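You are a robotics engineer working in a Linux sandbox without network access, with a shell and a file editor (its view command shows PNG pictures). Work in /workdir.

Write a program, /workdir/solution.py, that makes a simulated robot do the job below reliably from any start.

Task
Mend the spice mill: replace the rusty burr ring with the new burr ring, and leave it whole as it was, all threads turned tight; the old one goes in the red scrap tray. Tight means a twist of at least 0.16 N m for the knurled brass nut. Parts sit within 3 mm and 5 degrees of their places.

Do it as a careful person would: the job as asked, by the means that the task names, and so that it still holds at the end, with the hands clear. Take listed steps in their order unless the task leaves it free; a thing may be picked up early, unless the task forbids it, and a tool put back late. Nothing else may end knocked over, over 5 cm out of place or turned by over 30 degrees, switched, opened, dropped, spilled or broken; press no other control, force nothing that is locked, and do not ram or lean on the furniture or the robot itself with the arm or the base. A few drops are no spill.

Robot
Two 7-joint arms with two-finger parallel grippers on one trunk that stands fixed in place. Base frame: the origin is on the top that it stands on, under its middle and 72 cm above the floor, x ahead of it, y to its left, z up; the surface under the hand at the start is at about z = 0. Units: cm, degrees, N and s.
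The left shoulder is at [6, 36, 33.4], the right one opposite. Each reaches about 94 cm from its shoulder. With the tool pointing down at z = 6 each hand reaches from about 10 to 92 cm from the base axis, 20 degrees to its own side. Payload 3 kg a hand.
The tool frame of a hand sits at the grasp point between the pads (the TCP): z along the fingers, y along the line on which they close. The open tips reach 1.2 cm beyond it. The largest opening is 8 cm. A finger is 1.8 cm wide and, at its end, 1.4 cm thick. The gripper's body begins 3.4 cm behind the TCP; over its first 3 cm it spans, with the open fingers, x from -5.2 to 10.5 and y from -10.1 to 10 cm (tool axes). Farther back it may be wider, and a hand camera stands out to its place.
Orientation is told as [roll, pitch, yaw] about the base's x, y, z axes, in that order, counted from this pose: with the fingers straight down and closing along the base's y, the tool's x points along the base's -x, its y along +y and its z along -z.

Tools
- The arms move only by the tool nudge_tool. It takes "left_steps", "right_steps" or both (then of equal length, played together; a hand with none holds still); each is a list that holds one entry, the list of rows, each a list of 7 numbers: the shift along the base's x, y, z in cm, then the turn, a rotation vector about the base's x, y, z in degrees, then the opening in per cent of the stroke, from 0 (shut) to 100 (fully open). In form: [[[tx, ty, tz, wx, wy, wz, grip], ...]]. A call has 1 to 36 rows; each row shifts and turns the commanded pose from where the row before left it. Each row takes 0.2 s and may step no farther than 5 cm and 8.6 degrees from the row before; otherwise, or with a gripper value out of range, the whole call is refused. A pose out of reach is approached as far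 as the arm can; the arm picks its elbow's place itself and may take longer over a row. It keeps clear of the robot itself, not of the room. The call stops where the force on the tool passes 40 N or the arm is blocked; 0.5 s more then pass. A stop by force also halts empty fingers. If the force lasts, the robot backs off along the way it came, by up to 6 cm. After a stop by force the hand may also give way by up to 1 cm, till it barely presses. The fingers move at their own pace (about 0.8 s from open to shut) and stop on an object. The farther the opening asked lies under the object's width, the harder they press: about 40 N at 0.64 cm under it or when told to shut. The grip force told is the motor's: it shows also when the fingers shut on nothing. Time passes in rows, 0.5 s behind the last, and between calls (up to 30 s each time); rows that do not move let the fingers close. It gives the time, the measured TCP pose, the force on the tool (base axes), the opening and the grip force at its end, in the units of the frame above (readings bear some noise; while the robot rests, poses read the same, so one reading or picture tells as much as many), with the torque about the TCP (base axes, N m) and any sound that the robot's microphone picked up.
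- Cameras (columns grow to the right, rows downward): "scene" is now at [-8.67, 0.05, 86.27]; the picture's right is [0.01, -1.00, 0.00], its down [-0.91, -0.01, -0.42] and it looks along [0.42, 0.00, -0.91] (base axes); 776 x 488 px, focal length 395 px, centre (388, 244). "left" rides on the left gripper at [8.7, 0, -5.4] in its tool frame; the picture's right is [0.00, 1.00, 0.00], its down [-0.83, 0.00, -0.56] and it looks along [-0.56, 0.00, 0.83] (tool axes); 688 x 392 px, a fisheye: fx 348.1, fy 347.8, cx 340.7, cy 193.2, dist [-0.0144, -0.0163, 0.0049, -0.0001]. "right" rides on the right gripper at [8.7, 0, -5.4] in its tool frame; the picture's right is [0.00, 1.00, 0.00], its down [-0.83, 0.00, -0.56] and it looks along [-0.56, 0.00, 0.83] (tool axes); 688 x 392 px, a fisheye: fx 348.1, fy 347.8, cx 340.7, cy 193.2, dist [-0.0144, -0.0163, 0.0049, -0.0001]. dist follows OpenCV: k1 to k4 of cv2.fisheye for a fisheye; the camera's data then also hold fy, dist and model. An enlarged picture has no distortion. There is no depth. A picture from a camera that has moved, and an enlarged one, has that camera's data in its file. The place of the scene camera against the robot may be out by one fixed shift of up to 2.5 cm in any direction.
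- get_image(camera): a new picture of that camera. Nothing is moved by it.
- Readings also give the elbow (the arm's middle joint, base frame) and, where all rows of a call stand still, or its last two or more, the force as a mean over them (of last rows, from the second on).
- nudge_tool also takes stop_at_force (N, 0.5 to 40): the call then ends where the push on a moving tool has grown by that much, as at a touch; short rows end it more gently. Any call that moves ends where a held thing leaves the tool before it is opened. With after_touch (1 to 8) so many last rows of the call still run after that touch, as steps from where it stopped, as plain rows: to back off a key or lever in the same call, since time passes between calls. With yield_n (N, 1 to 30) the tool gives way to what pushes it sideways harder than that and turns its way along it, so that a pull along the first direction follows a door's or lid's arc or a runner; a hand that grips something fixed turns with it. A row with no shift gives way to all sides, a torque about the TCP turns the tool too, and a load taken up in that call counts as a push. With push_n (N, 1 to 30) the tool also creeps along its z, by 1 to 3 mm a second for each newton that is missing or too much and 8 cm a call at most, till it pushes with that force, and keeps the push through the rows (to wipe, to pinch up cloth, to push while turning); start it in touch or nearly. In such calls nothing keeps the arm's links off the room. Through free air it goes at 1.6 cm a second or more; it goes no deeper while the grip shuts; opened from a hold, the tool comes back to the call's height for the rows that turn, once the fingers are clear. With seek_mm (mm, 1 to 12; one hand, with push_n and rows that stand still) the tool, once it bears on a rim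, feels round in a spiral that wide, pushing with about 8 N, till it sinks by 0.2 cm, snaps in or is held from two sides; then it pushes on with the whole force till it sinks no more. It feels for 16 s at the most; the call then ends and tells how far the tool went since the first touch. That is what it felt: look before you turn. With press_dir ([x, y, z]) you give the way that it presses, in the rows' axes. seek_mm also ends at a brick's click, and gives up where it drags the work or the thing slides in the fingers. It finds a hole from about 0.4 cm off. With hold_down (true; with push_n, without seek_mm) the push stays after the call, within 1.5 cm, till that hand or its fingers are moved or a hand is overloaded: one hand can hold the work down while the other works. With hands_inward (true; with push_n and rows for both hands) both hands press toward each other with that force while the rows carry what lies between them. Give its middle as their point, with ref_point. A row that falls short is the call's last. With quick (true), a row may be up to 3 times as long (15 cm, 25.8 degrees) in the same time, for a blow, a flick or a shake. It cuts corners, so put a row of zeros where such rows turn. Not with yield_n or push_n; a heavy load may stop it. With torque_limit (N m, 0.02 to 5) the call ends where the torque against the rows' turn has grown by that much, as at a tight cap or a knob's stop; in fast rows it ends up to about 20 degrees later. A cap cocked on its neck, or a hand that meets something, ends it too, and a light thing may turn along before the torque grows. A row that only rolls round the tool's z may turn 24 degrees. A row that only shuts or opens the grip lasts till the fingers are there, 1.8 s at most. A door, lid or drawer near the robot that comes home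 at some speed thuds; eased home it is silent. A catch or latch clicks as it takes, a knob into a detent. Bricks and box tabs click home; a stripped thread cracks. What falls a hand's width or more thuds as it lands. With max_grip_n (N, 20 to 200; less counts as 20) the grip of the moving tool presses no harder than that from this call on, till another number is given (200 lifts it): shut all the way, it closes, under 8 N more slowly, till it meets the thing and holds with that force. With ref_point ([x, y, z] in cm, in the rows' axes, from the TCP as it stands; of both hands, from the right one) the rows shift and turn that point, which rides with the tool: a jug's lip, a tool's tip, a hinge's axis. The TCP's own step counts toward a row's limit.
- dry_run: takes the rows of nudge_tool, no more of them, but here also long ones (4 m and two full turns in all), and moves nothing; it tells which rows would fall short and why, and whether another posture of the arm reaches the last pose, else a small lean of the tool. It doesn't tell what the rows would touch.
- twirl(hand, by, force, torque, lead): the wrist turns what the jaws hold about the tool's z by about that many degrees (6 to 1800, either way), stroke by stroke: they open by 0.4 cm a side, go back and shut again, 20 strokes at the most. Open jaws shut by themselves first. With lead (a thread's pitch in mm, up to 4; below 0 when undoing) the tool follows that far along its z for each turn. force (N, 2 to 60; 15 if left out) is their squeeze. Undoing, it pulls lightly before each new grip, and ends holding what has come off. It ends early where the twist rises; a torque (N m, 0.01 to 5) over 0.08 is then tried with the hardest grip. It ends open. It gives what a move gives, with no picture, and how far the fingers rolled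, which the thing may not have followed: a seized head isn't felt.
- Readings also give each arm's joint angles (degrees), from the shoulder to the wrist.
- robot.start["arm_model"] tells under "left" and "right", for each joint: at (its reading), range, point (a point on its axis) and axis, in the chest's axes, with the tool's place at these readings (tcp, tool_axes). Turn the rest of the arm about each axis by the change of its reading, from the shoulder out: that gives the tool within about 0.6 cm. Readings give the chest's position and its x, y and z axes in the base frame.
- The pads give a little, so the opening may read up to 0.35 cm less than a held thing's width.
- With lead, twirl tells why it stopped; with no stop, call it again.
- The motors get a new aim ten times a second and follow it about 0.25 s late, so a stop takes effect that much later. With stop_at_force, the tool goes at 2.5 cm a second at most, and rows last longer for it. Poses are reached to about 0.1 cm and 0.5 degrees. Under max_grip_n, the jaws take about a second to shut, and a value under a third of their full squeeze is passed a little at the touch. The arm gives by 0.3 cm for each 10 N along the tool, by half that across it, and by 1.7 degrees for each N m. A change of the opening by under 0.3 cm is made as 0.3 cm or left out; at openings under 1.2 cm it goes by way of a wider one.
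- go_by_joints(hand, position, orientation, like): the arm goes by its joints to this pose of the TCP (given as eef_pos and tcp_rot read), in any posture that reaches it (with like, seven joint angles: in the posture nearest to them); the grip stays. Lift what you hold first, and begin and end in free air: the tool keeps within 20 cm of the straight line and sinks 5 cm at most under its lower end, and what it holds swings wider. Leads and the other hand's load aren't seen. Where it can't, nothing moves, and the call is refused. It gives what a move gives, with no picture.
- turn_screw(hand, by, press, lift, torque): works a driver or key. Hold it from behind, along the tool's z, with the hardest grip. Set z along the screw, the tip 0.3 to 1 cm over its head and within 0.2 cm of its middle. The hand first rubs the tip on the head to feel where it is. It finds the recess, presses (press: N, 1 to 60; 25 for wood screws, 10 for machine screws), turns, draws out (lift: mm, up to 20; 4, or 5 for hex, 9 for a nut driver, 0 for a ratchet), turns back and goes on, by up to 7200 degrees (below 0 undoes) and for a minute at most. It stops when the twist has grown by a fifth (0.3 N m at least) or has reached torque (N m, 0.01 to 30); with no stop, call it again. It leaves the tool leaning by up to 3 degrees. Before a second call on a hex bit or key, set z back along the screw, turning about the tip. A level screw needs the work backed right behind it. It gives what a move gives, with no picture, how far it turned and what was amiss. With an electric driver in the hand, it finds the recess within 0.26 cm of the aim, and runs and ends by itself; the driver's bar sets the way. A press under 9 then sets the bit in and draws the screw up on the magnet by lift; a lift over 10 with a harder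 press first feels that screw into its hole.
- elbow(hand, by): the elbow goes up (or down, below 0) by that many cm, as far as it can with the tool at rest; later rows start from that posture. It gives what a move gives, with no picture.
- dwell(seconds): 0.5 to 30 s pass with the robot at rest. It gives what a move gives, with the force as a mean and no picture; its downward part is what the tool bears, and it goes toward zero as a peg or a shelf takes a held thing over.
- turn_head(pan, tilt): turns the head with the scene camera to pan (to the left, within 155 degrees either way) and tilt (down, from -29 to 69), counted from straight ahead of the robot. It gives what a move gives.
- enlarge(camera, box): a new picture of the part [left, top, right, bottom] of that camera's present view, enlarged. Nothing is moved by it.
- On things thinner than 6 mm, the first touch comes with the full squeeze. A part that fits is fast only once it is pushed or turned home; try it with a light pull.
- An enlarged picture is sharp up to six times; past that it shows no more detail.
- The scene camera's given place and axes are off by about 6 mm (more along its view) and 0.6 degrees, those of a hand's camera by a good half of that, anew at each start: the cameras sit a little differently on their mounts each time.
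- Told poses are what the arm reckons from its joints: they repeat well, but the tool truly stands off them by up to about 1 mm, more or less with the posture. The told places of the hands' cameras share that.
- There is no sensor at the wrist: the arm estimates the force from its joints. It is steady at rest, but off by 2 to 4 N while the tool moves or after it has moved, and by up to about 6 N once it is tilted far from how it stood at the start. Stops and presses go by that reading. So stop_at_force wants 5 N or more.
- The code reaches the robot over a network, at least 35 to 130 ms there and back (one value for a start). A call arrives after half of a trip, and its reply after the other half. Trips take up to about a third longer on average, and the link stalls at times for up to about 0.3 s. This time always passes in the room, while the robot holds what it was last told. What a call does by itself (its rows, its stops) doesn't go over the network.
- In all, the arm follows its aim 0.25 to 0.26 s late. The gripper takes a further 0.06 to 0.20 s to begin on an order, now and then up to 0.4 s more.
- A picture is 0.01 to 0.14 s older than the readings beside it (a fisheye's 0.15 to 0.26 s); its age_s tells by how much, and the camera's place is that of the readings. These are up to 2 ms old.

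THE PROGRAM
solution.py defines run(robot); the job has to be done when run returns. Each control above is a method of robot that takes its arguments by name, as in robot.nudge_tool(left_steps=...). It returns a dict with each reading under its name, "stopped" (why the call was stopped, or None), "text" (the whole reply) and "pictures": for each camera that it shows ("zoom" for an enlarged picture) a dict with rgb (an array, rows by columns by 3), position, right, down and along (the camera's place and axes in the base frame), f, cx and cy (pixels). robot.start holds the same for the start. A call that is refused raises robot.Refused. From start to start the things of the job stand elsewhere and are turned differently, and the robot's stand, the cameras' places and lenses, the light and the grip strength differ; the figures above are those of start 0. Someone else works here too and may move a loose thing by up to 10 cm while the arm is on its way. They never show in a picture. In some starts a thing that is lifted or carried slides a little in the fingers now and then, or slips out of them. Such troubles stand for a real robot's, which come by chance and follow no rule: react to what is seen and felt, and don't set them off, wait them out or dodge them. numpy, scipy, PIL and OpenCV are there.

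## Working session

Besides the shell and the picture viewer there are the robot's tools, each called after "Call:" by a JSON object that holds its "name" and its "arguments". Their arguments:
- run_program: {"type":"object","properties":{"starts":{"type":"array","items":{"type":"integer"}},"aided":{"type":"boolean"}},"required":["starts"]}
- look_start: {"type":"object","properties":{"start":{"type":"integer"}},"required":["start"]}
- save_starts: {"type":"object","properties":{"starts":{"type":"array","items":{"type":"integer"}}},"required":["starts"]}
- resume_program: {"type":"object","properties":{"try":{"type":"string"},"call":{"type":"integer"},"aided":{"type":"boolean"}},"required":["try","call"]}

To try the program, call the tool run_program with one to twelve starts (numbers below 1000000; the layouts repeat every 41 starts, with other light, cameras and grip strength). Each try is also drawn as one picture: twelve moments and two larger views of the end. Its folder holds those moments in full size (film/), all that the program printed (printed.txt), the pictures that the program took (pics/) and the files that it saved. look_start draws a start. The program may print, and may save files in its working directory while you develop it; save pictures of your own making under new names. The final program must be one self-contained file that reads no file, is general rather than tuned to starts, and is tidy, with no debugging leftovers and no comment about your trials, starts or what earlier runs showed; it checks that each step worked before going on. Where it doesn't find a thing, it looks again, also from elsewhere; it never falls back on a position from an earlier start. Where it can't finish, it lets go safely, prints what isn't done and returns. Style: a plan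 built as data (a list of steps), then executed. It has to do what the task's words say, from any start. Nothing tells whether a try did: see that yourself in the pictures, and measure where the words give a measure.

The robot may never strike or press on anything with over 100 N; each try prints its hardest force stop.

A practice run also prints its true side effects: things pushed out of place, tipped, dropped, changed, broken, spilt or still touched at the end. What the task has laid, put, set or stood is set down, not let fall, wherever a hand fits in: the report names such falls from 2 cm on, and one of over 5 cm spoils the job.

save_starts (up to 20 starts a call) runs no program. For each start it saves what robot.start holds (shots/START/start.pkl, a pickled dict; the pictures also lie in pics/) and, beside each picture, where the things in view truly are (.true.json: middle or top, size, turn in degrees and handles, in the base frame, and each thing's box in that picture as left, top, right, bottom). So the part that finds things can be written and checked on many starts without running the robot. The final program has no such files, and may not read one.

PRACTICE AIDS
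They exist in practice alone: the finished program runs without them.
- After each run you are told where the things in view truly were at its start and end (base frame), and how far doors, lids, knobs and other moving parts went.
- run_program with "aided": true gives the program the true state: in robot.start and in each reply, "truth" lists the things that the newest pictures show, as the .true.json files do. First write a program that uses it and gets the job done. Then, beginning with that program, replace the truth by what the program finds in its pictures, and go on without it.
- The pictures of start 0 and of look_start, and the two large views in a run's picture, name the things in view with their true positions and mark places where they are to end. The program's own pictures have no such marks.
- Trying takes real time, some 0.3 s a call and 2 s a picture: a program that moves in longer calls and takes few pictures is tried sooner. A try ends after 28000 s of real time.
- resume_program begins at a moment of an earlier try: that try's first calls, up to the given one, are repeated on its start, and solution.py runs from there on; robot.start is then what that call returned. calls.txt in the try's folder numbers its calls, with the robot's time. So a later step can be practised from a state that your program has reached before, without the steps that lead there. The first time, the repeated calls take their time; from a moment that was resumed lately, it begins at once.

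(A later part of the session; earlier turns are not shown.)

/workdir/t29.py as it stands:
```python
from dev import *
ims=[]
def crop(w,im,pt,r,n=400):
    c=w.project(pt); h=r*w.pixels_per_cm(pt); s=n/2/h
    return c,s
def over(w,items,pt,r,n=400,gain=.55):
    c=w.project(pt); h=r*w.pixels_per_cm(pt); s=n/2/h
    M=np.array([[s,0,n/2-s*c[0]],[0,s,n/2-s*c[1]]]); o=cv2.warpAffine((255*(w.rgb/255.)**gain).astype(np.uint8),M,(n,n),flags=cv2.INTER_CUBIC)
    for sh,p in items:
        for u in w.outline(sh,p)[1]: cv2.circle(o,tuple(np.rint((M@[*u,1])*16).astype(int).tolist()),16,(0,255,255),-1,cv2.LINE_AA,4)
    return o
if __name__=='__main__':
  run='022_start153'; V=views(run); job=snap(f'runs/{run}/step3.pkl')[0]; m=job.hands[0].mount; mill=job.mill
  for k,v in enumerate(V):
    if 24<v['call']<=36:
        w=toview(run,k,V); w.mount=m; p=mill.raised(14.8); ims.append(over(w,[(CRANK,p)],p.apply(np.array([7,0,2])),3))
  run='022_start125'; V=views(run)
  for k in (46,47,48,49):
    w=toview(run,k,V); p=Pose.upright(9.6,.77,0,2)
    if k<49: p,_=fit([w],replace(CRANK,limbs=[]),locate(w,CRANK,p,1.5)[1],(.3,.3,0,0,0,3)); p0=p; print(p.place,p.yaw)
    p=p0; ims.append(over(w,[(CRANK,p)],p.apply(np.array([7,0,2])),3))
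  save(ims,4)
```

```bash
cd /workdir; sed -n 361,715p src/p5.py; cat harness.py
```

```text
    def pick(self, hand, part, choices, onward=0):
        """Takes a part by the handiest of these grips and lifts it."""
        hand.jaws(choices[0].width + PLAY)
        for _ in range(3):
            believed = self.where(part)
            grip = choices[self.approach(hand, [believed @ grip for grip in choices],
                                         "mill" if part.on_mill else part.name, onward)]
            if part.on_mill:
                self.check_mill(hand)
            else:
                self.sight(hand, part)
            pose = self.where(part)
            if abs(pose.lean - believed.lean) > 25:
                raise Setback(f"the {part.name} lies otherwise than it seemed")
            if apart(pose @ grip, believed @ grip) < 1 and twist(pose, believed) < 6:
                break
        else:
            raise Setback(f"the {part.name} does not keep its place")
        posture = hand.joints
        try:
            self.close_on(hand, part, grip)
        except Setback:
            self.barred.append((hand, posture))
            raise
        if part.thread and part.on_mill:
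            self.unscrew(hand)
        part.on_mill, part.fitted, part.trail = False, False, []
        hand.load, hand.grip, hand.hold, hand.width = part, grip, grip.inverse(), grip.width
        hand.rise()
        self.check_hold(hand)

    def close_on(self, hand, part, grip):
        """Comes down on a part, has a last look at it and shuts the jaws."""
        pose, others = self.where(part), [(MILL, self.mill)]
        if hand.feel((pose @ grip).raised(0.8)):
            raise Setback(f"something is in the way to the {part.name}")
        view = hand.close_up(pose.apply(grip.place), grip.width / 2 + 1.3)
        seen, _ = fit([view], part.shape, pose, (0.3, 0.3, 0.1, 0, 0, 3 * bool(part.period)), others, reach=0.3)
        if match(view, part.shape, seen, others) < FAINT:
            self.doubt(part)
            raise Setback(f"the {part.name} is not between the fingers")
        if not part.fitted:
            pose = seen.raised(pose.place[2] - seen.place[2])
        elif part.shape is RING:
            # The ring's lugs lie in the slots that the next ring has to find.
            self.mill = Pose(self.mill.place, spin(self.mill.yaw + seen.yaw - pose.yaw))
        hand.feel(pose @ grip, 0.25)
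        hand.jaws(0)
        if not -0.3 < hand.gap - grip.width < 0.9:
            self.doubt(part)
            raise Setback(f"the jaws have not closed on the {part.name}")

    def doubt(self, part):
        """Has a part looked for, or the mill measured, anew."""
        if part.fitted:
            self.worker = None
        else:
            part.go_astray(self.where(part))
            part.on_mill = False

    def unscrew(self, hand):
        for _ in range(10):
            if "come off" in hand.do("twirl", hand=hand.name, by=-1080, force=20, lead=-PITCH_MM):
                return hand.jaws(0)
        raise Setback("the nut does not come off")

    def set_down(self, hand, target):
        """Lowers the load on to the target, lets go, rises and sees that it stands there."""
        part, goal, leeway = hand.load, target @ hand.hold.inverse(), 0.7 if hand.grip else 1.5
        if hand.feel(goal.raised(leeway + 0.3)):
            raise Setback(f"something is in the way of the {part.name}")
        hand.feel(goal.raised(-min(leeway / 2, goal.place[2] - self.standing(target).place[2] - least_height(goal.axes))), 0.2)
        if hand.held.place[2] - target.place[2] > leeway:
            raise Setback(f"the {part.name} does not come to rest where it should")
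        hand.release()
        part.pose = target
        hand.rise()
        self.sight(hand, part)

    def spots(self, hands):
        """Bare places on the table that suit these hands, the most promising first."""
        roomy = share(self.bare, annulus(1, 7)) > 0.95
        places = MAP[::6, ::6][roomy[::6, ::6]]
        costs = np.linalg.norm(places - self.mill.place, axis=1) / 20 + np.maximum(12 - places[:, 0], 0) / 3
        for hand in hands:
            reach = np.linalg.norm(places - hand.arm.base[1].place, axis=1)
            costs += (np.maximum(np.abs(reach - 52) - 12, 0) / 6) ** 2
        for shape, pose in [*self.things(), *self.walls]:
            costs += crowding(shape.distance(pose.local(places + UP)), 20 if shape is RING else 15, 6)
        costs += crowding(clearance(self.body, places[:, None] + UP), 24, 8)
        while np.isfinite(costs).any():
            place = places[np.argmin(costs)]
            costs[np.linalg.norm(places - place, axis=1) < 7] = np.inf
            yield place

    def park(self, hand, taker=None, choices=(), onward=0):
        """Sets the load down on the table, where the taker can have it by one of these grips."""
        part, best = hand.load, (np.inf, None, None)
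        for tried, place in zip(range(40), self.spots({hand, taker or hand})):
            spots, further = [Pose(place, spin(yaw)) for yaw in range(0, 360, 30)], 0
            costs = self.grip_costs(hand, spots, [hand.stance() @ hand.hold.inverse()], "table")[:, 0]
            if taker and costs.min() < best[0]:
                further = (self.grip_costs(taker, spots, choices, "table") + onward - np.min(onward)).min(1)
            best = min(best, ((costs + further).min(), spots, further), key=lambda option: option[0])
            if best[0] < 0.8 + 0.25 * tried:
                break
        _, spots, further = best
        if not spots:
            raise OutOfReach(f"there is no place for the {part.name}")
        self.bare = self.bare & (np.linalg.norm(MAP - spots[0].place, axis=-1) > 1.5)
        spot = spots[self.approach(hand, [spot @ hand.stance() @ hand.hold.inverse() for spot in spots], "table", further)]
        self.check_hold(hand)
        self.set_down(hand, spot @ hand.stance())

    def handiest(self, part, choices, onward=0):
        """The least cost of taking a part by one of these grips, and the hand that has it."""
        return min((((self.pick_costs(hand, part, choices) + onward).min(), hand) for hand in self.hands),
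                   key=lambda option: option[0])

    def bring(self, hand, part, choices, onward):
        """Gets a part into this hand by one of these grips; if it has tipped or stands badly, by way of the table."""
        if np.isinf(onward).all():
            raise OutOfReach(f"the {hand.name} hand cannot take the {part.name} where it belongs")
        well_placed = part.on_mill
        for _ in range(8):
            holder = self.holder(part)
            if holder is hand and any(grip is hand.grip for grip in choices):
                return
            if holder:
                self.park(holder, hand, choices, onward)
                well_placed = True
            elif part.tipped:
                righting, shortfall = part.righting_grips()
                self.pick(self.handiest(part, righting, shortfall / 5)[1], part, righting, shortfall / 5)
            else:
                direct = 0 if well_placed else (self.pick_costs(hand, part, choices) + onward - onward.min()).min()
                cost, helper = self.handiest(part, part.handles) if direct > AWKWARD else (direct, hand)
                if direct > cost + AWKWARD / 2:
                    self.pick(helper, part, part.handles)
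                else:
                    self.pick(hand, part, choices, onward)
        raise Setback(f"the {part.name} will not stand upright")

    def insert(self, hand, seat):
        """Lowers the load into its seat, feeling for the fit."""
        part = hand.load
        if hand.feel((seat @ hand.hold.inverse()).raised(part.entry + 1.2)):
            raise Setback(f"the {part.name} does not pass the shaft")
        self.check_hold(hand)
        home = seat.place[2] + part.thread
        for yaw in (0, 2.5, -2.5, 5, -5) if part.period else (0, 0):
            goal = seat @ Pose.upright(0, 0, 0, yaw) @ hand.hold.inverse()
            hand.feel(goal.raised(part.entry + 0.3))
            hand.feel(goal.raised(-0.4), 0.2)
            if hand.held.place[2] - home < 0.2:
                return
            if "sank" in hand.rows(np.zeros(6), 3, push_n=8, seek_mm=3, press_dir=-UP) and hand.held.place[2] - home < 0.35:
                return
        raise Setback(f"the {part.name} does not go home")

    def tighten(self, hand, nut):
        """Turns the nut, which sits on the start of its thread, down till it is tight."""
        turns = 0
        while turns < 2 * THREAD_TURNS:
            # The fingertips stay well above the crank, which they would drag round.
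            height = nut.level + max(nut.thread - turns * PITCH_MM / 10, 0) + 1.6
            hand.feel(Pose(self.mill.apply(UP * height), tool_axes(hand.pose.yaw)))
            stopped = hand.do("twirl", hand=hand.name, by=1080, force=20, lead=PITCH_MM, torque=TIGHT)
            turns += max(abs(self.link.readings["fingers rolled"]) / 360, 0.3)
            if "torque asked for" in stopped:
                if turns < THREAD_TURNS:
                    raise Setback("the nut binds before it is down")
                return
        raise Setback("the nut does not draw tight")

    # ---- the steps

    def raise_hands(self):
        """Takes the hands up, and finds where their cameras sit."""
        for hand in self.hands:
            hand.jaws(STROKE)
            hand.swing(hand.home)
            hand.mount = mount_from_fingers(hand.picture())

    def survey(self):
        sights = [(camera, Overhead(camera.picture())) for camera in self.cameras_aloft()]
        overheads, ring = [overhead for _, overhead in sights], self.parts["new ring"]
        self.bare = self.bare | bare_table(overheads)
        if not self.bare.any():
            self.look_elsewhere("table")
        sides = table_sides(self.bare)
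        self.walls = [(WALL, Pose(way * (reach + 8 * (abs(way @ sides[0][0]) < 0.5)),
                                  spin(heading(way)))) for way, reach in sides[1:]]
        inside = np.all([MAP @ way < reach + 1 for way, reach in sides], 0)
        self.leaflet = self.leaflet or spot_leaflet(overheads, self.bare, inside)
        score, tray = best_of(map(spot_tray, overheads))
        self.tray = self.tray or (tray if score > 0.3 else None)
        self.mill = self.mill or self.confirm(
            self.mill_shape(), [(camera, peak(spot_mill(overhead, self.bare))) for camera, overhead in sights], 180)
        ring.pose = ring.pose or self.confirm(
            RING, [(camera, peak(spot_ring(overhead, inside))) for camera, overhead in sights], 90)
        found = {"mill": self.mill, ring.name: ring.pose, "tray": self.tray, "leaflet": self.leaflet or self.outlook > 1}
        for name in found:
            if not found[name]:
                self.look_elsewhere(name)
        for hand in self.hands:
            # An idle arm that faces the mill leaves the most room round it.
            hand.home[0] = hand.arm.bearing(self.mill.place)

    def mill_hand(self):
        """The hand that works on the mill; it is chosen, and the mill measured, if that is still to do."""
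        def efforts():
            return {hand: sum(min(self.seat_costs(hand, part).min(), 50) for part in list(self.parts.values())[1:])
                    for hand in self.hands}

        costs = None if self.worker else efforts()
        while not self.worker:
            hand = min(costs, key=costs.get)
            self.gauge(hand)
            costs = efforts()
            if costs[hand] < min(costs.values()) + AWKWARD:
                self.worker = hand
        return self.worker

    def take_off(self, name):
        part = self.parts[name]
        if part.on_mill:
            self.pick(self.mill_hand(), part, part.grips)
        if self.holder(part):
            self.park(self.holder(part))

    def over_tray(self, hand):
        """Takes the load above the tray and returns its place there."""
        places = self.tray_places()
        return places[self.approach(hand, [place @ hand.hold.inverse() for place in places], "tray")]

    def scrap(self, name):
        part = self.parts[name]
        if part.on_mill:
            self.pick(self.mill_hand(), part, part.grips)
        hand = self.holder(part)
        if not hand and self.in_tray(part.pose):
            return
        if not hand or self.tray_costs(hand, [hand.hold.inverse()])[0] > AWKWARD:
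            costs = {hand: self.tray_costs(hand, part.handles) for hand in self.hands}
            hand = min(costs, key=lambda hand: costs[hand].min())
            self.bring(hand, part, part.handles, costs[hand])
        self.over_tray(hand)
        self.tray = self.hunt("tray", self.tray, lambda view, _: spot_tray(Overhead(view)), 0.22)
        place = self.over_tray(hand)
        self.check_hold(hand)
        self.set_down(hand, place)
        if not self.in_tray(part.pose):
            raise Setback(f"the {name} is not in the tray")

    def put_on(self, name):
        part, hand = self.parts[name], self.mill_hand()
        if not part.fitted:
            self.bring(hand, part, part.grips, self.seat_costs(hand, part))
            seats = part.seats()
            seat = seats[self.approach(hand, [self.mill @ seat @ hand.hold.inverse() for seat in seats], "mill")]
            self.check_hold(hand)
            self.check_mill(hand)
            self.insert(hand, self.mill @ seat)
            hand.release()
            part.pose, part.on_mill = seat.raised(part.thread), True
            if part.thread:
                self.tighten(hand, part)
                hand.jaws(hand.width + PLAY)
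            part.pose, part.fitted = seat, True
            hand.rise()
            self.check_seat(hand, part)

    def check_seat(self, hand, part):
        """Makes sure that a part which the hand has left sits in the mill."""
        pose, (middle, radius) = self.where(part), part.shape.ball()
        view = hand.close_up(pose.apply(middle), radius + 1.5)
        quality, seen = locate(view, part.shape, pose, 0.5, others=[(MILL, self.mill)], rise=0.5)
        if quality < SURE or abs(seen.place[2] - pose.place[2]) > 0.6:
            part.on_mill = part.fitted = False
            part.go_astray(pose)
            raise Setback(f"the {part.name} does not sit in the mill")

    def withdraw(self):
        self.cameras_aloft()

    # ---- trouble

    def settle(self):
        """Clears up after a setback: empty hands open, all hands rise, and lost parts are looked for."""
        for hand in self.hands:
            if not hand.load and hand.opening == 0 and hand.gap > 0.5:
                hand.jaws(hand.gap + PLAY)
            hand.rise()
        for part in self.parts.values():
            if part.astray:
                self.recover(part)

    def let_go(self):
        """Sets down whatever the hands hold."""
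        for hand in self.hands:
            if hand.load:
                self.park(hand)


PLAN = [
    ("raise the hands", Job.raise_hands),
    ("find the mill, the new ring and the tray", Job.survey),
    ("measure the mill", Job.mill_hand),
    ("unscrew the nut", Job.take_off, "nut"),
    ("take off the crank", Job.take_off, "crank"),
    ("take off the hopper", Job.take_off, "hopper"),
    ("put the rusty ring in the scrap tray", Job.scrap, "rusty ring"),
    ("put the new ring in the mill", Job.put_on, "new ring"),
    ("put the hopper back", Job.put_on, "hopper"),
    ("put the crank back", Job.put_on, "crank"),
    ("screw the nut on tight", Job.put_on, "nut"),
    ("take the hands away", Job.withdraw),
]
RETREAT = [
    ("set down what is held", Job.let_go),
    ("take the hands away", Job.withdraw),
]


def attempt(job, title, action, *arguments):
    """Runs a step until it has worked, and tells whether it has."""
    for _ in range(ATTEMPTS):
        try:
            job.settle()
            action(job, *arguments)
            return True
        except Setback as setback:
            print(f"{title}: {setback}")
    return False


def give_up(job, steps):
    """Stops looking for lost parts, retreats and tells what is left undone."""
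    for part in job.parts.values():
        if part.astray:
            part.astray, part.pose = False, None
    for step in RETREAT:
        attempt(job, *step)
    print("Not done:", "; ".join(title for title, *_ in steps))


def run(robot):
    job = Job(robot)
    for done, step in enumerate(PLAN):
        if not attempt(job, *step):
            give_up(job, PLAN[done:])
            return
    print("The mill is mended.")


# ======================= development harness (not part of the final program)
import pickle as _pk, time as _tm, io as _io, os as _os, sys as _sys, traceback as _tb
np.set_printoptions(precision=2, suppress=True, linewidth=200)
_G = globals(); _S = dict(calls=0, depth=0, truth={}, views=[])
class _P(_pk.Pickler):
    def persistent_id(s, o):
        if isinstance(o, type) and _G.get(o.__name__) is o and o.__module__ == Job.__module__: return o.__name__
        if o is _S.get('robot'): return '#robot'
        for n in ('RING', 'HOPPER', 'CRANK', 'NUT', 'MILL', 'KNOB'):
            if o is _G[n]: return n
    def reducer_override(s, o):
        if _G.get(type(o).__name__) is type(o) and type(o).__module__ == Job.__module__ and not isinstance(o, type):
            d = dict(o.__dict__)
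            if type(o) is View: d['tone'] = None; d['maps'] = {}
            return object.__new__, (type(o),), d
        return NotImplemented
class _U(_pk.Unpickler):
    def persistent_load(s, n): return _S.get('robot') if n == '#robot' else _G[n]
def _dump(o, f):
    with open(f, 'wb') as h: _P(h).dump(o)
def _log(*a):
    with open('log.txt', 'a') as f: print(*a, file=f)
def _fp(p): return '(%.2f %.2f %.2f|%.1f^%.1f)' % (*p.place, p.yaw, min(p.lean, 180 - p.lean)) if isinstance(p, Pose) else str(p)
_call = Link.call
def _logged(self, control, **a):
    before = _tm.process_time() - _S.get('cpu', _tm.process_time())
    try: r = _call(self, control, **a)
    except Setback as e: _log('  REFUSED', e, np.round(a.get('position', 0), 1), np.round(a.get('like', 0))); raise
    _S['calls'] += 1
    _S['cpu'] = _tm.process_time()
    if control == 'twirl' and not _S.get('keys'): _S['keys'] = 1; _log('keys', [k for k in r if not k.startswith(('left', 'right'))])
    for t in r.get('truth') or []: _S['truth'][t['name']] = t
    h = a.get('hand') or ('left' if 'left_steps' in a else 'right' if 'right_steps' in a else None)
    if h and control != 'dry_run':
        opt = {k: v for k, v in a.items() if k in ('stop_at_force', 'seek_mm', 'by', 'push_n', 'yield_n')}
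        ex = [l for l in r['text'].split('\n') if 'joints allow' not in l and not l.startswith(('left_', 'right_', 'chest', 'head pan', 'time', 'truth', 'stops so far'))]
        _log('  #%d t%.0f' % (_S['calls'], r['time']), 'cpu%.1f' % before if before > 1 else '', control[:5], h[0], opt or '', r[h + '_eef_pos'], r[h + '_tcp_rot'], 'F', r[h + '_contact_force'], 'gap', r[h + '_finger_gap'],
             ('q %s d%.0f' % (np.round(r[h + '_joint angles']).astype(int), np.abs(r[h + '_joint angles'] - a['like']).max())) if 'like' in a else '', ' | '.join(ex)[:260])
    elif control in ('enlarge', 'get_image'): _log('  #%d' % _S['calls'], control, a['camera'])
    return r
Link.call = _logged
def _wrapf(name, show):
    f = _G[name]
    def g(*a, **k):
        _S['depth'] += 1
        try: r = f(*a, **k)
        finally: _S['depth'] -= 1
        if not _S['depth']: _log('     ', name, show(a, r))
        return r
    _G[name] = g
_wrapf('locate', lambda a, r: '%s r%s -> %s q %.2f' % (_fp(a[2]), a[3], _fp(r[1]), r[0]))
_wrapf('locate_tipped', lambda a, r: 'lean %.0f r%.0f -> %s q %.2f' % (a[2].lean, a[4], _fp(best_of(r)[1]), best_of(r)[0]))
_wrapf('evidence', lambda a, r: 'match %.0f' % r)
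_wrapf('fit', lambda a, r: '%s -> %s' % (_fp(a[2]), _fp(r[0])))
_wrapf('match', lambda a, r: '%.2f' % r)
_wrapf('spot_tray', lambda a, r: '%.2f %s' % (r[0], _fp(r[1])))
_wrapf('mount_from_fingers', lambda a, r: r.place)
def _wrapm(cls, name):
    f = getattr(cls, name)
    def g(self, *a, **k):
        _log('>', name, *[getattr(x, 'name', _fp(x) if isinstance(x, Pose) else x if isinstance(x, str) else '') for x in a])
        r = f(self, *a, **k)
        if name == 'identify': _log('      -> %s lean %.0f way %.0f q %.2f' % (_fp(r[1]), r[1].lean, heading(r[1].axes[:, 2]), r[0]) if r[1] else None)
        if name == 'check_hold' and a[0].load: _log('      hold: tcp in part', (lambda g: '%s tilt %.1f' % (_fp(g), np.degrees(np.arcsin(g.axes[2, 0]))))(a[0].hold.inverse()))
        return r
    setattr(cls, name, g)
for _n in ('pick', 'park', 'set_down', 'insert', 'check_hold', 'gauge', 'hunt', 'bring', 'recover', 'check_seat', 'identify', 'tighten'):
    if hasattr(Job, _n): _wrapm(Job, _n)
def _keep(name):
    f = getattr(Camera, name)
    def g(self, *a, **k):
        v = f(self, *a, **k)
        with open('views.pkl', 'ab') as h: _pk.dump(dict(call=_S['calls'], cam=self.name, tool=(v.tool.place, v.tool.axes), mount=(v.mount.place, v.mount.axes), shot={k: x for k, x in v.shot.items() if k != 'rgb'}, gap=getattr(self, 'gap', 0), load=(self.load.name, self.held.place, self.held.axes) if getattr(self, 'load', None) else None, truth=dict(_S['truth'])), h)
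        return v
    setattr(Camera, name, g)
_keep('picture'); _keep('close_up')
def _truth():
    _log('   truth', *['%s %s %s%s;' % (n[:9], t.get('centre', t.get('top')), t['yaw'], '^%s' % t['tilt'] if t.get('tilt') else '') for n, t in _S['truth'].items()])
def _upgrade(job):
    old, job.parts = job.parts, make_parts()
    for n, p in job.parts.items():
        for k in ('pose', 'on_mill', 'fitted', 'astray', 'trail'): setattr(p, k, getattr(old[n], k))
    for h in job.hands: h.arm = Arm(job.link.readings, h.name); h.width = getattr(h, 'width', 0)
    job.body = [*MAST, *(h.arm.base for h in job.hands)]
    job.walls = [(WALL, p) for _, p in job.walls]
def run(robot):
    _S['robot'] = robot; first = 0
    if robot.start['time'] < 1:
        job = Job(robot)
        for t in robot.start.get('truth') or []: _S['truth'][t['name']] = t
    else:
        with open(RESUME, 'rb') as h: job, first, _S['calls'] = _U(h).load()
        job.link.readings.update(robot.start); _upgrade(job); _S['resumed'] = True
        for t in robot.start.get('truth') or []: _S['truth'][t['name']] = t
    for done, step in list(enumerate(PLAN))[first:]:
        _dump((job, done, _S['calls']), 'step%d.pkl' % done); _log('==', done, step[0], 'calls', _S['calls']); _truth()
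        if done >= STOP: return
        if done in HOOKS and (_S.get('resumed') or not RESUME) and HOOKS[done](job): return
        try: ok = attempt(job, *step)
        except Exception: _log(_tb.format_exc()); raise
        if not ok:
            print('NOT DONE at', step[0])
            give_up(job, PLAN[done:])
            return
    _truth(); print('done', job.link.readings['time'])
_print = print
def print(*a, **k):
    _print(*a, **k)
    if 'file' not in k: _log('!!', *a)
RESUME, STOP, HOOKS = None, 99, {}
```

```bash
cd /workdir; cat dev.py; cat t45.py; cat lg.sh; grep -n "identify" -A12 runs/031_start106/log.txt | grep -n "\-> (.*lean\|get_image\|enlarge" | head -20; grep -n '!!' runs/031_start106/log.txt
```

```text
import json,pickle,glob,sys,time
for _f in sorted(glob.glob('/workdir/src/p*.py')): exec(compile(open(_f).read(),_f,'exec'))
def shot(f):
    c={k:np.array(v) if isinstance(v,list) else v for k,v in json.load(open(f[:-4]+'.json')).items()}
    c['rgb']=cv2.imread(f)[...,::-1]; return c
def draw(view,items,others=(),gain=.7,col=((0,255,255),(255,0,255),(0,0,255),(255,255,255)),up=1):
    o=(255*(view.rgb/255.)**gain).astype(np.uint8); o=cv2.resize(o,None,fx=up,fy=up,interpolation=cv2.INTER_CUBIC)
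    for i,(s,p) in enumerate(items):
        for u in view.outline(s,p,[x for x in items if x[0] is not s]+list(others))[1]:
            cv2.circle(o,tuple(np.rint(((u+.5)*up-.5)*16).astype(int).tolist()),16,col[i%4],-1,cv2.LINE_AA,4)
    return o
def save(ims,cols,name='a',w=None):
    if w: ims=[cv2.resize(i,(w,int(i.shape[0]*w/i.shape[1])),interpolation=cv2.INTER_AREA) for i in ims]
    H=max(i.shape[0] for i in ims);W=max(i.shape[1] for i in ims); o=np.zeros((H*((len(ims)+cols-1)//cols),W*cols,3),np.uint8)
    for k,i in enumerate(ims): o[k//cols*H:k//cols*H+i.shape[0],k%cols*W:k%cols*W+i.shape[1]]=i
    cv2.imwrite(f'/workdir/pics/{name}.png',o[...,::-1])
np.set_printoptions(precision=3,suppress=True,linewidth=160)

def RPY(r): return Rotation.from_euler('xyz',r,degrees=True).as_matrix()@TOOL_DOWN
NOM=Pose(np.array([8.7,0,-5.4]),np.column_stack([[0,1,0],[-.8257,0,-.5642],[-.5642,0,.8257]]))
def dm(m,n=NOM): d=n.inverse()@m; return np.r_[d.place,Rotation.from_matrix(d.axes).as_rotvec(degrees=True)]
def toolof(r,h): return Pose(np.array(r[h+'_eef_pos']),RPY(r[h+'_tcp_rot']))
M0=NOM@Pose(np.array([.118,.15,-.168]),turn([.013,-.226,-.243]))
def old(name):
    c=shot(glob.glob('/workdir/runs/%s_start0/pics/%s*.png'%tuple(name.split('/')))[0]); return View(c,View(c).mount@NOM.inverse(),M0)
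def planeview(v,P,o,e1,e2,half,n=520,st=.5,gain=.6):
    a=np.linspace(-half,half,n); g=lattice(-a,a); o,e1,e2=map(np.array,(o,e1,e2)); px=v.project(P.apply(o+g[:,1:]*e1+g[:,:1]*e2)).reshape(n,n,2).astype(np.float32)
    im=(255*(cv2.remap(v.rgb,px,None,cv2.INTER_CUBIC)/255.)**gain).astype(np.uint8); c1,c2=o@e1,o@e2
    for x in np.arange(np.ceil((c1-half)/st)*st,c1+half,st):
        for y in np.arange(np.ceil((c2-half)/st)*st,c2+half,st):
            u=(int((x-c1+half)/2/half*n),int((half-y+c2)/2/half*n)); cv2.circle(im,u,1,(255,0,255),-1); cv2.putText(im,'%.1f'%y,(0,u[1]),0,.4,(0,0,255))
        cv2.putText(im,'%.1f'%x,(u[0]-10,12),0,.4,(0,0,255))
    return im

class _U(pickle.Unpickler):
    def persistent_load(s,n): return None if n=='#robot' else globals().get(n) or type(n,(),{})
def snap(f): return _U(open(f,'rb')).load()
def views(run):
    out=[]; pics=sorted(glob.glob(f'/workdir/runs/{run}/pics/*.png'))
    with open(f'/workdir/runs/{run}/views.pkl','rb') as h:
        while True:
            try: out.append(pickle.load(h))
            except EOFError: return out
def toview(run,v):
    f=[p for p in glob.glob(f'/workdir/runs/{run}/pics/%03d_*.png'%v['call'])]; f=[p for p in f if 'zoom' in p] or [p for p in f if v['cam'] in p]
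    return View(dict(v['shot'],rgb=cv2.imread(f[0])[...,::-1]),Pose(*v['tool']),Pose(*v['mount']))
def P(t,z=0): return Pose.upright(*t.get('centre',t.get('top'))[:2],z,t['yaw'])
def toview(run,k,V=None):
    V=V or views(run); v=V[k]; pics=[p for p in sorted(glob.glob(f'/workdir/runs/{run}/pics/*.png'),key=lambda p:(int(p.split('/')[-1].split('_')[0]),p)) if '/000_' not in p][-len(V):]
    w=View(dict(v['shot'],rgb=cv2.imread(pics[k])[...,::-1]),Pose(*v['tool']),Pose(*v['mount'])); w.info=v; return w
from t29 import *
run='031_start106'; V=views(run); K={v['call']:k for k,v in enumerate(V)}
ims=[]
w=toview(run,K[316],V); ims.append(draw(w,[(NUT,Pose(np.array([41.23,-.89,1.35]),spin(79.2)@turn([0,90,0])))]))
ims.append(over(w,[(NUT,Pose(np.array([41.23,-.89,1.35]),spin(79.2)@turn([0,90,0])))],np.array([41,0,1.3]),4))
for c in (210,213,218,237):
    k=K[c] if c in K else K[min(x for x in K if x>c)]; w=toview(run,k,V); p=Pose(*V[k]['load'][1:]); ims.append(draw(w,[(CRANK,p)]))
save(ims,3,w=500)
#!/bin/sh
# lg.sh RUN [from-step] [to-step]  : compact log
awk -v a="${2:-0}" -v b="${3:-99}" '/^== /{s=$2} s>=a && s<=b' runs/$1/log.txt | sed -E 's/\| ?[a-z ]*joints allow a turn[^|]*//g; s/(left|right) joints allow.*//; s/ +/ /g; s/\[ /[/g' | cut -c1-${W:-210}
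129:!! take off the crank: the crank does not come to rest where it should
368:!! put the crank back: the crank does not go home
403:!! put the crank back: the crank does not go home
438:!! put the crank back: the crank does not go home
488:!! screw the nut on tight: the nut has slipped out of the fingers
528:!! screw the nut on tight: the left hand cannot get at the nut
532:!! screw the nut on tight: the left hand cannot get at the nut
536:!! screw the nut on tight: the left hand cannot get at the nut
540:!! screw the nut on tight: the left hand cannot get at the nut
544:!! screw the nut on tight: the left hand cannot get at the nut
548:!! screw the nut on tight: the left hand cannot get at the nut
552:!! screw the nut on tight: the left hand cannot get at the nut
553:!! NOT DONE at screw the nut on tight
557:!! Not done: screw the nut on tight; take the hands away
```

```bash
cd /workdir; sed -n 470,532p runs/031_start106/log.txt | cut -c1-200; OMP_NUM_THREADS=1 python t45.py; cat t29.py; cat t43.py; cat t47.py
```

```text
  #303 enlarge left
      locate (16.89 -5.18 14.80|-32.2^0.0) r0.5 -> (16.92 -5.24 14.68|-32.2^0.0) q 0.73
== 10 screw the nut on tight calls 303
   truth green spi [16.9, -5.1, 8.6] -28.0; new burr  [16.9, -5.2, 10.1] 152.0; brass hop [16.9, -5.2, 11.7] -33.0; steel cra [20.2, -7.0, 16.4] -28.0^5; knurled b [27.8, 3.1, 1.0] -158.0; scrap [48.5
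> bring left nut  
> pick left nut  
  #304 t669  nudge l  [16.87, -5.09, 26.07] [-3.2, -10.5, -48.1] F [0.4, -0.1, -2.5] gap 4.46  
  #305 t671  go_by l  [27.87, 3.11, 17.44] [0.2, 0.2, 0.1] F [-1.0, 0.0, -0.7] gap 4.46 q [ 49 -10   8 156   2  33  55] d1 
  #306 t672  go_by l  [27.94, 3.06, 11.46] [0.2, 0.1, 0.0] F [0.3, 0.2, -0.2] gap 4.46 q [ 48   1   8 157  -1  22  57] d2 
  #308 enlarge left
      locate (27.89 3.11 0.00|-150.0^0.0) r3 -> (27.85 3.09 0.05|-150.0^0.0) q 0.73
  #309 t678  nudge l {'stop_at_force': 7.0} [27.92, 3.13, 2.14] [-0.2, -0.2, 0.0] F [-1.4, 0.3, -0.9] gap 4.46  
  #311 enlarge left
      fit (27.85 3.09 0.00|-150.0^0.0) -> (27.98 3.07 -0.08|-150.0^0.0)
      match 0.82
  #312 t680  nudge l {'stop_at_force': 7.0} [27.89, 3.01, 1.34] [-0.2, -0.2, 0.0] F [-1.2, 0.9, -0.8] gap 4.46  
  #313 t681  nudge l  [27.95, 3.05, 1.32] [0.0, 0.2, 0.0] F [-0.6, 1.1, -1.1] gap 2.55  
  #314 t683  nudge l  [27.89, 3.06, 11.52] [-0.1, 0.3, 0.0] F [-1.0, -0.1, -2.1] gap 0.0  stopped in row 7 (left hand): the held thing left the tool; the commanded pose is now the measured one
!! screw the nut on tight: the nut has slipped out of the fingers
> recover nut
> hunt nut (27.88 3.06 10.12|-150.0^0.3) 
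  #316 get_image left
> identify  nut   
      locate (27.88 3.06 0.00|-0.0^0.0) r15 -> (27.88 3.49 -0.10|-0.0^0.0) q 0.82
      locate_tipped lean 90 r15 -> (41.23 -0.89 1.35|79.2^90.0) q 0.98
      locate_tipped lean 180 r15 -> (27.87 3.48 1.68|-0.0^0.0) q 0.44
      evidence match 47
      evidence match 49
      evidence match 16
      evidence match 16
      evidence match -3
      evidence match 1
      evidence match 12
      evidence match 46
      evidence match -3
      evidence match 20
      evidence match -2
      evidence match 21
      evidence match 12
      evidence match 28
      evidence match -4
      evidence match 32
      evidence match 19
      evidence match 15
      evidence match 8
      evidence match 27
      evidence match 26
      evidence match -16
      evidence match 4
      evidence match -15
      evidence match -3
      evidence match -6
      evidence match -11
      evidence match 3
      -> (39.60 -0.58 1.33|79.4^90.0) lean 90 way 79 q 0.90
> bring left nut  
> pick left nut  
  #317 t696 cpu10.1 nudge l  [27.89, 3.06, 11.49] [-0.1, 0.3, 0.0] F [-1.0, -0.1, -1.9] gap 4.51  
!! screw the nut on tight: the left hand cannot get at the nut
> bring left nut  
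> pick left nut  
  #318 t697  nudge l  [27.89, 3.06, 11.49] [-0.1, 0.3, 0.0] F [-1.0, -0.1, -1.9] gap 4.51  
!! screw the nut on tight: the left hand cannot get at the nut
from dev import *
ims=[]
def crop(w,im,pt,r,n=400):
    c=w.project(pt); h=r*w.pixels_per_cm(pt); s=n/2/h
    return c,s
def over(w,items,pt,r,n=400,gain=.55):
    c=w.project(pt); h=r*w.pixels_per_cm(pt); s=n/2/h
    M=np.array([[s,0,n/2-s*c[0]],[0,s,n/2-s*c[1]]]); o=cv2.warpAffine((255*(w.rgb/255.)**gain).astype(np.uint8),M,(n,n),flags=cv2.INTER_CUBIC)
    for sh,p in items:
        for u in w.outline(sh,p)[1]: cv2.circle(o,tuple(np.rint((M@[*u,1])*16).astype(int).tolist()),16,(0,255,255),-1,cv2.LINE_AA,4)
    return o
if __name__=='__main__':
  run='022_start153'; V=views(run); job=snap(f'runs/{run}/step3.pkl')[0]; m=job.hands[0].mount; mill=job.mill
  for k,v in enumerate(V):
    if 24<v['call']<=36:
        w=toview(run,k,V); w.mount=m; p=mill.raised(14.8); ims.append(over(w,[(CRANK,p)],p.apply(np.array([7,0,2])),3))
  run='022_start125'; V=views(run)
  for k in (46,47,48,49):
    w=toview(run,k,V); p=Pose.upright(9.6,.77,0,2)
    if k<49: p,_=fit([w],replace(CRANK,limbs=[]),locate(w,CRANK,p,1.5)[1],(.3,.3,0,0,0,3)); p0=p; print(p.place,p.yaw)
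    p=p0; ims.append(over(w,[(CRANK,p)],p.apply(np.array([7,0,2])),3))
  save(ims,4)
from t29 import *
from multiprocessing import Pool
run='025_start153'; V=views(run)
def load(f):
    job=snap(f'runs/{run}/{f}')[0]; old,job.parts=job.parts,make_parts()
    for n,p in job.parts.items():
        for k in ('pose','on_mill','fitted','astray','trail'): setattr(p,k,getattr(old[n],k))
    return job
A,B=load('tipped.pkl'),load('inverted.pkl')
T={'nut':((21.9,1.2,1.3),90,-60),'new ring':((21.2,-10.3,2.0),90,60),'hopper':((33.2,-26.1,2.9),90,0),'inv':((12.7,-1.8,1.1),180,0),'unut':((19,-4.8,1),0,0),'uring':((40.8,-12.9,1.1),0,0),'uhop':((37.1,-25.9,2.7),0,0),'crank':((34.2,-6.1,1.9),0,0)}
N={'inv':'new ring','unut':'nut','uring':'new ring','uhop':'hopper'}
cases=[(A,k,n,15) for k0,n in ((15,'new ring'),(16,'hopper'),(17,'crank'),(18,'nut')) for k in (k0,k0+4,k0+8)]+[(B,k,'inv',15) for k in (35,39,43)]
cases+=[(A,4,'nut',3.5),(A,27,'nut',3.5),(A,28,'nut',3.5),(A,9,'new ring',4.7),(A,30,'new ring',4.7),(A,14,'hopper',5.9),(B,34,'inv',4.7),(A,0,'unut',3.5),(A,5,'uring',4.7),(A,10,'uhop',5.9)]
def one(i):
    job,k,n,r=cases[i]; w=toview(run,k,V); part=job.parts[N.get(n,n)]; c,lean,way=T[n]; c=np.array(c)
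    if n[0]=='u': job=load('step7.pkl'); part=job.parts[N[n]]
    t=time.process_time(); q,p=job.identify(w,part,c+np.array([2,-1,0])*r/5,r)
    return '%2d %-5s %-8s q %.2f'%(k,V[k]['cam'],n,q)+(' err %.2f lean %3.0f/%3d way %4.0f/%d'%(np.linalg.norm((p.apply(part.shape.ball()[0])-c)[:2]),p.lean,lean,heading(p.axes[:,2]),way) if p else '')+' %.0fs'%(time.process_time()-t)
if __name__=="__main__":
  with Pool(2) as pool: print('\n'.join(pool.map(one,range(len(cases)),1)))
from dev import *
import re
def seg(p,a,b):
    t=np.clip(((p-a)@(b-a))/((b-a)@(b-a)),0,1); return np.linalg.norm(p-(a+t[:,None]*(b-a)),axis=1)
def feats(job,side,q):
    h=job.hands[side]; arm=h.arm; pl,ax,piv,axes=arm.forward(q[None]); tool=Pose(pl[0],ax[0]); pts=tool.apply(HAND.cloud()); B=arm.balls(q[None])[0]
    ob=job.hands[1-side].arm.pivots[0]; own=arm.pivots[0]
    wrist=piv[0,4]; along=axes[0,4]*((piv[0,3]-wrist)@axes[0,4])
    f=dict(fore=seg(pts,wrist+.2*along,wrist+along).min())
    f['h_mast']=np.hypot(*pts[:,:2].T).min(); f['w_mast']=np.hypot(*B[6:,:2].T).min()
    f['h_oth']=np.hypot(*(pts-ob)[:,:2].T).min(); f['w_oth']=np.hypot(*(B[6:]-ob)[:,:2].T).min()
    f['h_own']=np.hypot(*(pts-own)[:,:2].T).min()
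    return f
ok=[];bad=[]
for run in sorted(glob.glob('runs/031_*')+glob.glob('runs/02[456]_*')):
    job=snap(sorted(glob.glob(run+'/step*.pkl'))[-1])[0]; q={}
    for l in open(run+'/log.txt'):
        m=re.match(r'\s+#(\d+) t\d+ +(?:cpu\S+)? ?(go_by|nudge) ([lr]) (\{.*?\})? ?\[(.*?)\] \[(.*?)\]',l)
        if 'REFUSED' in l and '[' in l:
            bad.append((run[5:],'ref',feats(job,0,np.array(re.findall(r'\[(.*?)\]',l)[1].split(),float)),0)); continue
        if not m: continue
        s='lr'.index(m.group(3)); p=np.array(eval(m.group(5))); R=RPY(eval(m.group(6)))
        if m.group(2)=='go_by': q[s]=np.array(re.search(r'q \[(.*?)\]',l).group(1).split(),float)
        elif s in q and m.group(4): q[s]=job.hands[s].arm.solve(p[None],R[None],q[s][None].copy(),12,0)[0][0]
        else: continue
        if p[2]<32: (bad if 'out of reach' in l else ok).append((run[5:],m.group(1),feats(job,s,q[s]),q[s].round()))
for b in bad: print(b[0],b[1],{k:round(float(v),1) for k,v in b[2].items()},b[3])
for k in ok[0][2]: print(k,[(round(float(o[2][k]),1),o[0][-3:],o[1]) for o in sorted(ok,key=lambda o:o[2][k])[:60:6]])
```

View /workdir/pics/a.png

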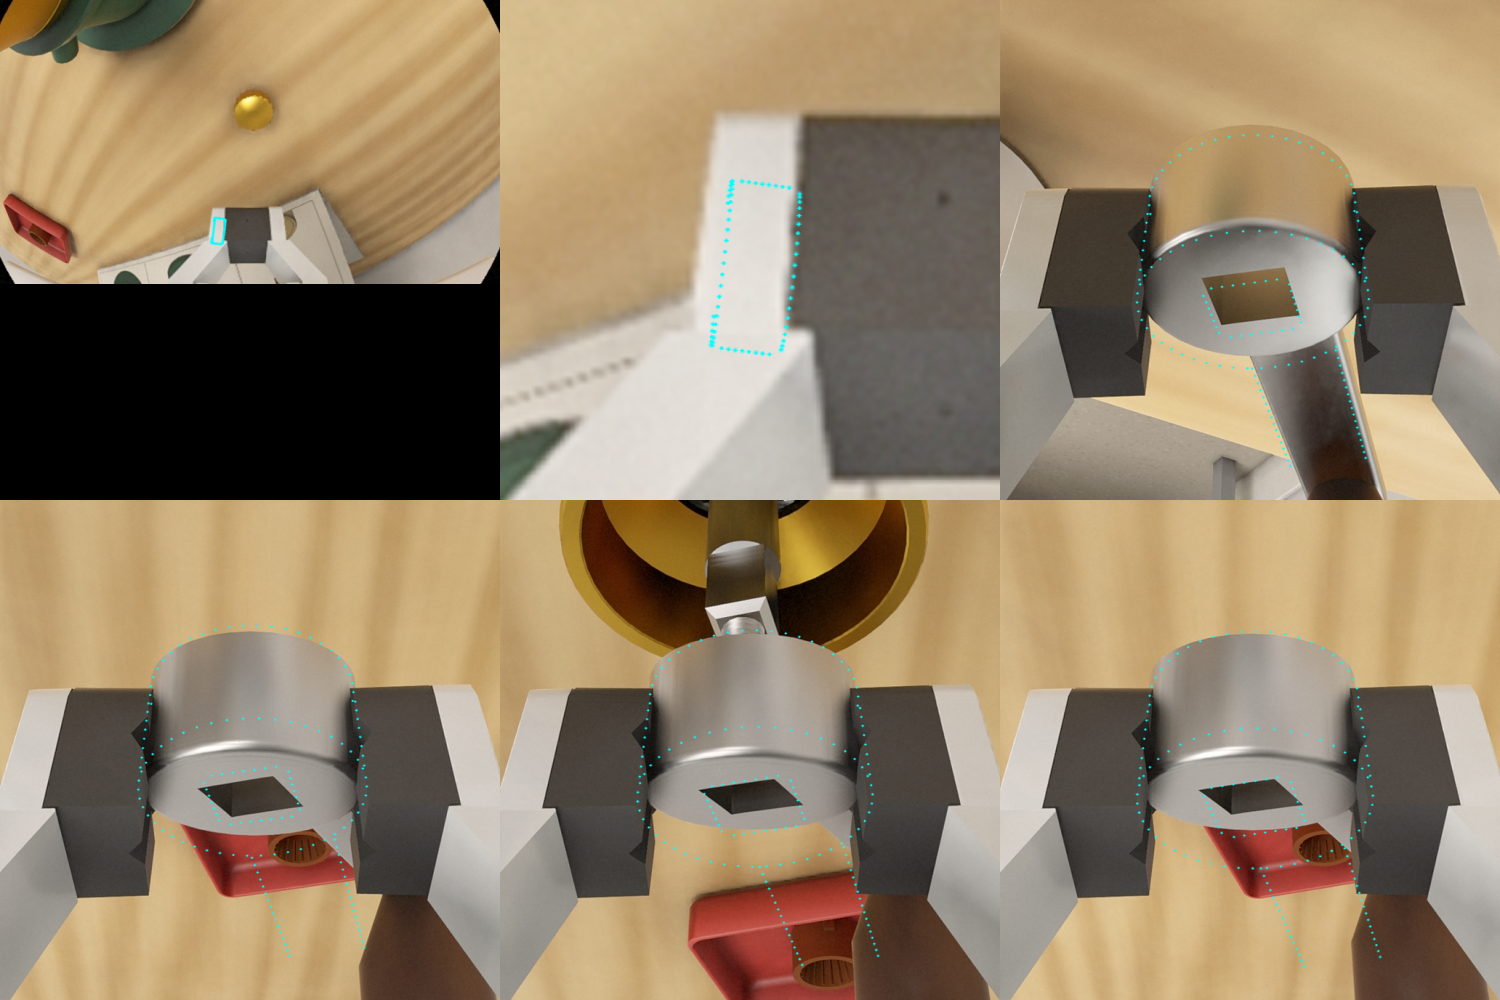

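```bash
cd /workdir; for s in 114 101 103; do W=330 ./lg.sh 031_start$s 3 3 | grep -v 'enlarge\|get_image\|dwell\|match\|fit (' | grep -A4 -B2 twirl; echo; done; ls runs | tail -4; W=330 ./lg.sh 033_start114 0 99 | tail -30; W=330 ./lg.sh 031_start101 10 10 | grep -A2 -B2 twirl
```

```text
 #46 t69 nudge l [42.25, -24.33, 17.61] [0.0, 0.1, 142.7] F [0.8, -2.3, 0.5] gap 2.74 
keys ['stopped', 'text', 'time', 'chest position', 'chest axes', 'head pan, tilt', 'fingers rolled', 'strokes', 'truth', 'pictures']
 #47 t136 twirl l {'by': -1080} [42.31, -24.33, 17.79] [-0.2, 0.2, 62.6] F [0.4, -1.5, 0.2] gap 4.25 fingers rolled: -1000.0 | strokes: 6
 #48 t211 twirl l {'by': -1080} [42.27, -24.4, 17.98] [-0.1, -0.2, 52.9] F [0.3, -1.8, -1.6] gap 4.25 fingers rolled: -890.0 | strokes: 6
 #49 t272 twirl l {'by': -1080} [42.35, -24.34, 18.06] [0.0, 0.1, -133.8] F [-0.5, -1.6, 0.4] gap 4.29 fingers rolled: -378.0 | strokes: 6 | stopped: it turns too hard, or the strokes slip, at about 0.78 N m
 #50 t340 twirl l {'by': -1080} [42.23, -24.28, 18.12] [0.1, -0.3, 141.3] F [-0.2, -3.8, -0.3] gap 4.25 fingers rolled: -322.0 | strokes: 7
 #51 t382 twirl l {'by': -1080} [42.23, -24.39, 18.82] [0.3, 0.4, 41.0] F [0.1, -1.7, -1.8] gap 2.55 fingers rolled: -442.0 | strokes: 6 | stopped: it has come off its thread and is still held
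 #52 t383 nudge l [42.23, -24.39, 18.79] [0.3, 0.4, 41.0] F [0.2, -1.8, -1.8] gap 2.55 
 #53 t385 nudge l [42.25, -24.38, 27.51] [0.3, 0.4, 41.0] F [-1.2, -3.8, -1.2] gap 2.55 
> check_hold left
 hold: tcp in part (0.18 -0.02 1.44|180.0^0.0) tilt -0.0

 #48 t68 nudge l [36.66, -33.23, 17.59] [0.0, -0.1, -2.5] F [1.8, -0.7, 4.1] gap 2.64 
keys ['stopped', 'text', 'time', 'chest position', 'chest axes', 'head pan, tilt', 'fingers rolled', 'strokes', 'truth', 'pictures']
 #49 t143 twirl l {'by': -1080} [36.71, -33.2, 17.92] [0.1, 0.6, 37.7] F [-0.9, -0.1, 1.2] gap 4.18 fingers rolled: -940.0 | strokes: 6
 #50 t216 twirl l {'by': -1080} [36.7, -33.22, 18.25] [-0.6, 0.8, 38.1] F [1.3, -0.3, 2.0] gap 4.06 fingers rolled: -900.0 | strokes: 6
 #51 t291 twirl l {'by': -1080} [36.65, -33.21, 18.88] [-0.8, -1.4, -83.8] F [0.2, 2.3, 0.0] gap 2.73 fingers rolled: -600.0 | strokes: 8 | stopped: it has come off its thread and is still held
 #52 t293 nudge l [36.65, -33.21, 18.86] [-0.8, -1.3, -83.8] F [0.2, 2.0, 0.1] gap 2.73 
 #53 t294 nudge l [36.72, -33.21, 27.55] [-0.8, -1.3, -83.8] F [1.3, -0.1, 0.3] gap 2.73 
> check_hold left
 hold: tcp in part (-0.10 -0.10 1.64|60.0^0.0) tilt 0.0

 #46 t71 nudge l [35.29, -11.11, 17.61] [-0.2, -0.1, 8.3] F [-1.1, 0.7, 0.2] gap 2.64 
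keys ['stopped', 'text', 'time', 'chest position', 'chest axes', 'head pan, tilt', 'fingers rolled', 'strokes', 'truth', 'pictures']
 #47 t146 twirl l {'by': -1080} [35.23, -11.16, 17.84] [-0.1, -0.6, 48.3] F [-0.4, -0.5, -0.8] gap 4.17 fingers rolled: -940.0 | strokes: 6
 #48 t222 twirl l {'by': -1080} [35.29, -11.11, 18.05] [0.4, -0.4, 38.3] F [-1.7, -1.0, -0.7] gap 4.08 fingers rolled: -890.0 | strokes: 6
 #49 t253 twirl l {'by': -1080} [35.31, -11.02, 18.62] [0.3, -0.2, 38.3] F [-1.0, -1.2, -1.9] gap 2.58 fingers rolled: -360.0 | strokes: 3 | stopped: it has come off its thread and is still held
 #50 t254 nudge l [35.31, -11.02, 18.59] [0.3, -0.2, 38.3] F [-1.0, -1.2, -1.9] gap 2.55 
 #51 t256 nudge l [35.3, -11.05, 27.65] [0.3, -0.3, 38.3] F [0.0, 0.8, -1.5] gap 2.55 
> check_hold left
 hold: tcp in part (-0.13 -0.03 1.39|30.0^0.0) tilt -0.0

031_start115
031_start116
032_start114
033_start114
> tighten left nut
 #294 t662 nudge l {'stop_at_force': 7.0} [36.67, -33.2, 18.39] [0.2, 0.2, -1.9] F [0.4, 1.5, 1.9] gap 4.55 
 #295 t726 twirl l {'by': 1080} [36.73, -33.2, 18.12] [-0.9, 0.0, 177.8] F [2.8, 0.4, 1.5] gap 4.23 fingers rolled: 1080.0 | strokes: 7
 #296 t728 nudge l {'stop_at_force': 7.0} [36.62, -33.2, 18.04] [0.0, -0.1, 177.8] F [3.7, 1.2, 2.0] gap 4.55 
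 #297 t790 twirl l {'by': 1080} [36.67, -33.26, 17.79] [-0.1, -0.1, 87.2] F [-0.2, 2.1, 2.7] gap 4.23 fingers rolled: 990.0 | strokes: 7
 #298 t791 nudge l {'stop_at_force': 7.0} [36.67, -33.26, 17.79] [-0.1, -0.1, 87.2] F [0.0, 2.1, 2.7] gap 4.55 
 #299 t817 twirl l {'by': 1080} [36.67, -33.21, 17.78] [0.1, 0.2, 170.8] F [-0.4, 1.3, 0.3] gap 4.29 fingers rolled: 125.0 | strokes: 3 | stopped: the twist at the wrist rose to the torque asked for
 #300 t818 nudge l [36.67, -33.21, 17.78] [0.1, 0.1, 170.8] F [-0.3, 1.2, 0.1] gap 4.61 
 #301 t820 nudge l [36.68, -33.23, 27.59] [0.1, 0.1, 170.8] F [0.7, 0.1, 1.5] gap 4.61 awk: fatal: cannot open file `runs/033_start114/log.txt' for reading: No such file or directory
```

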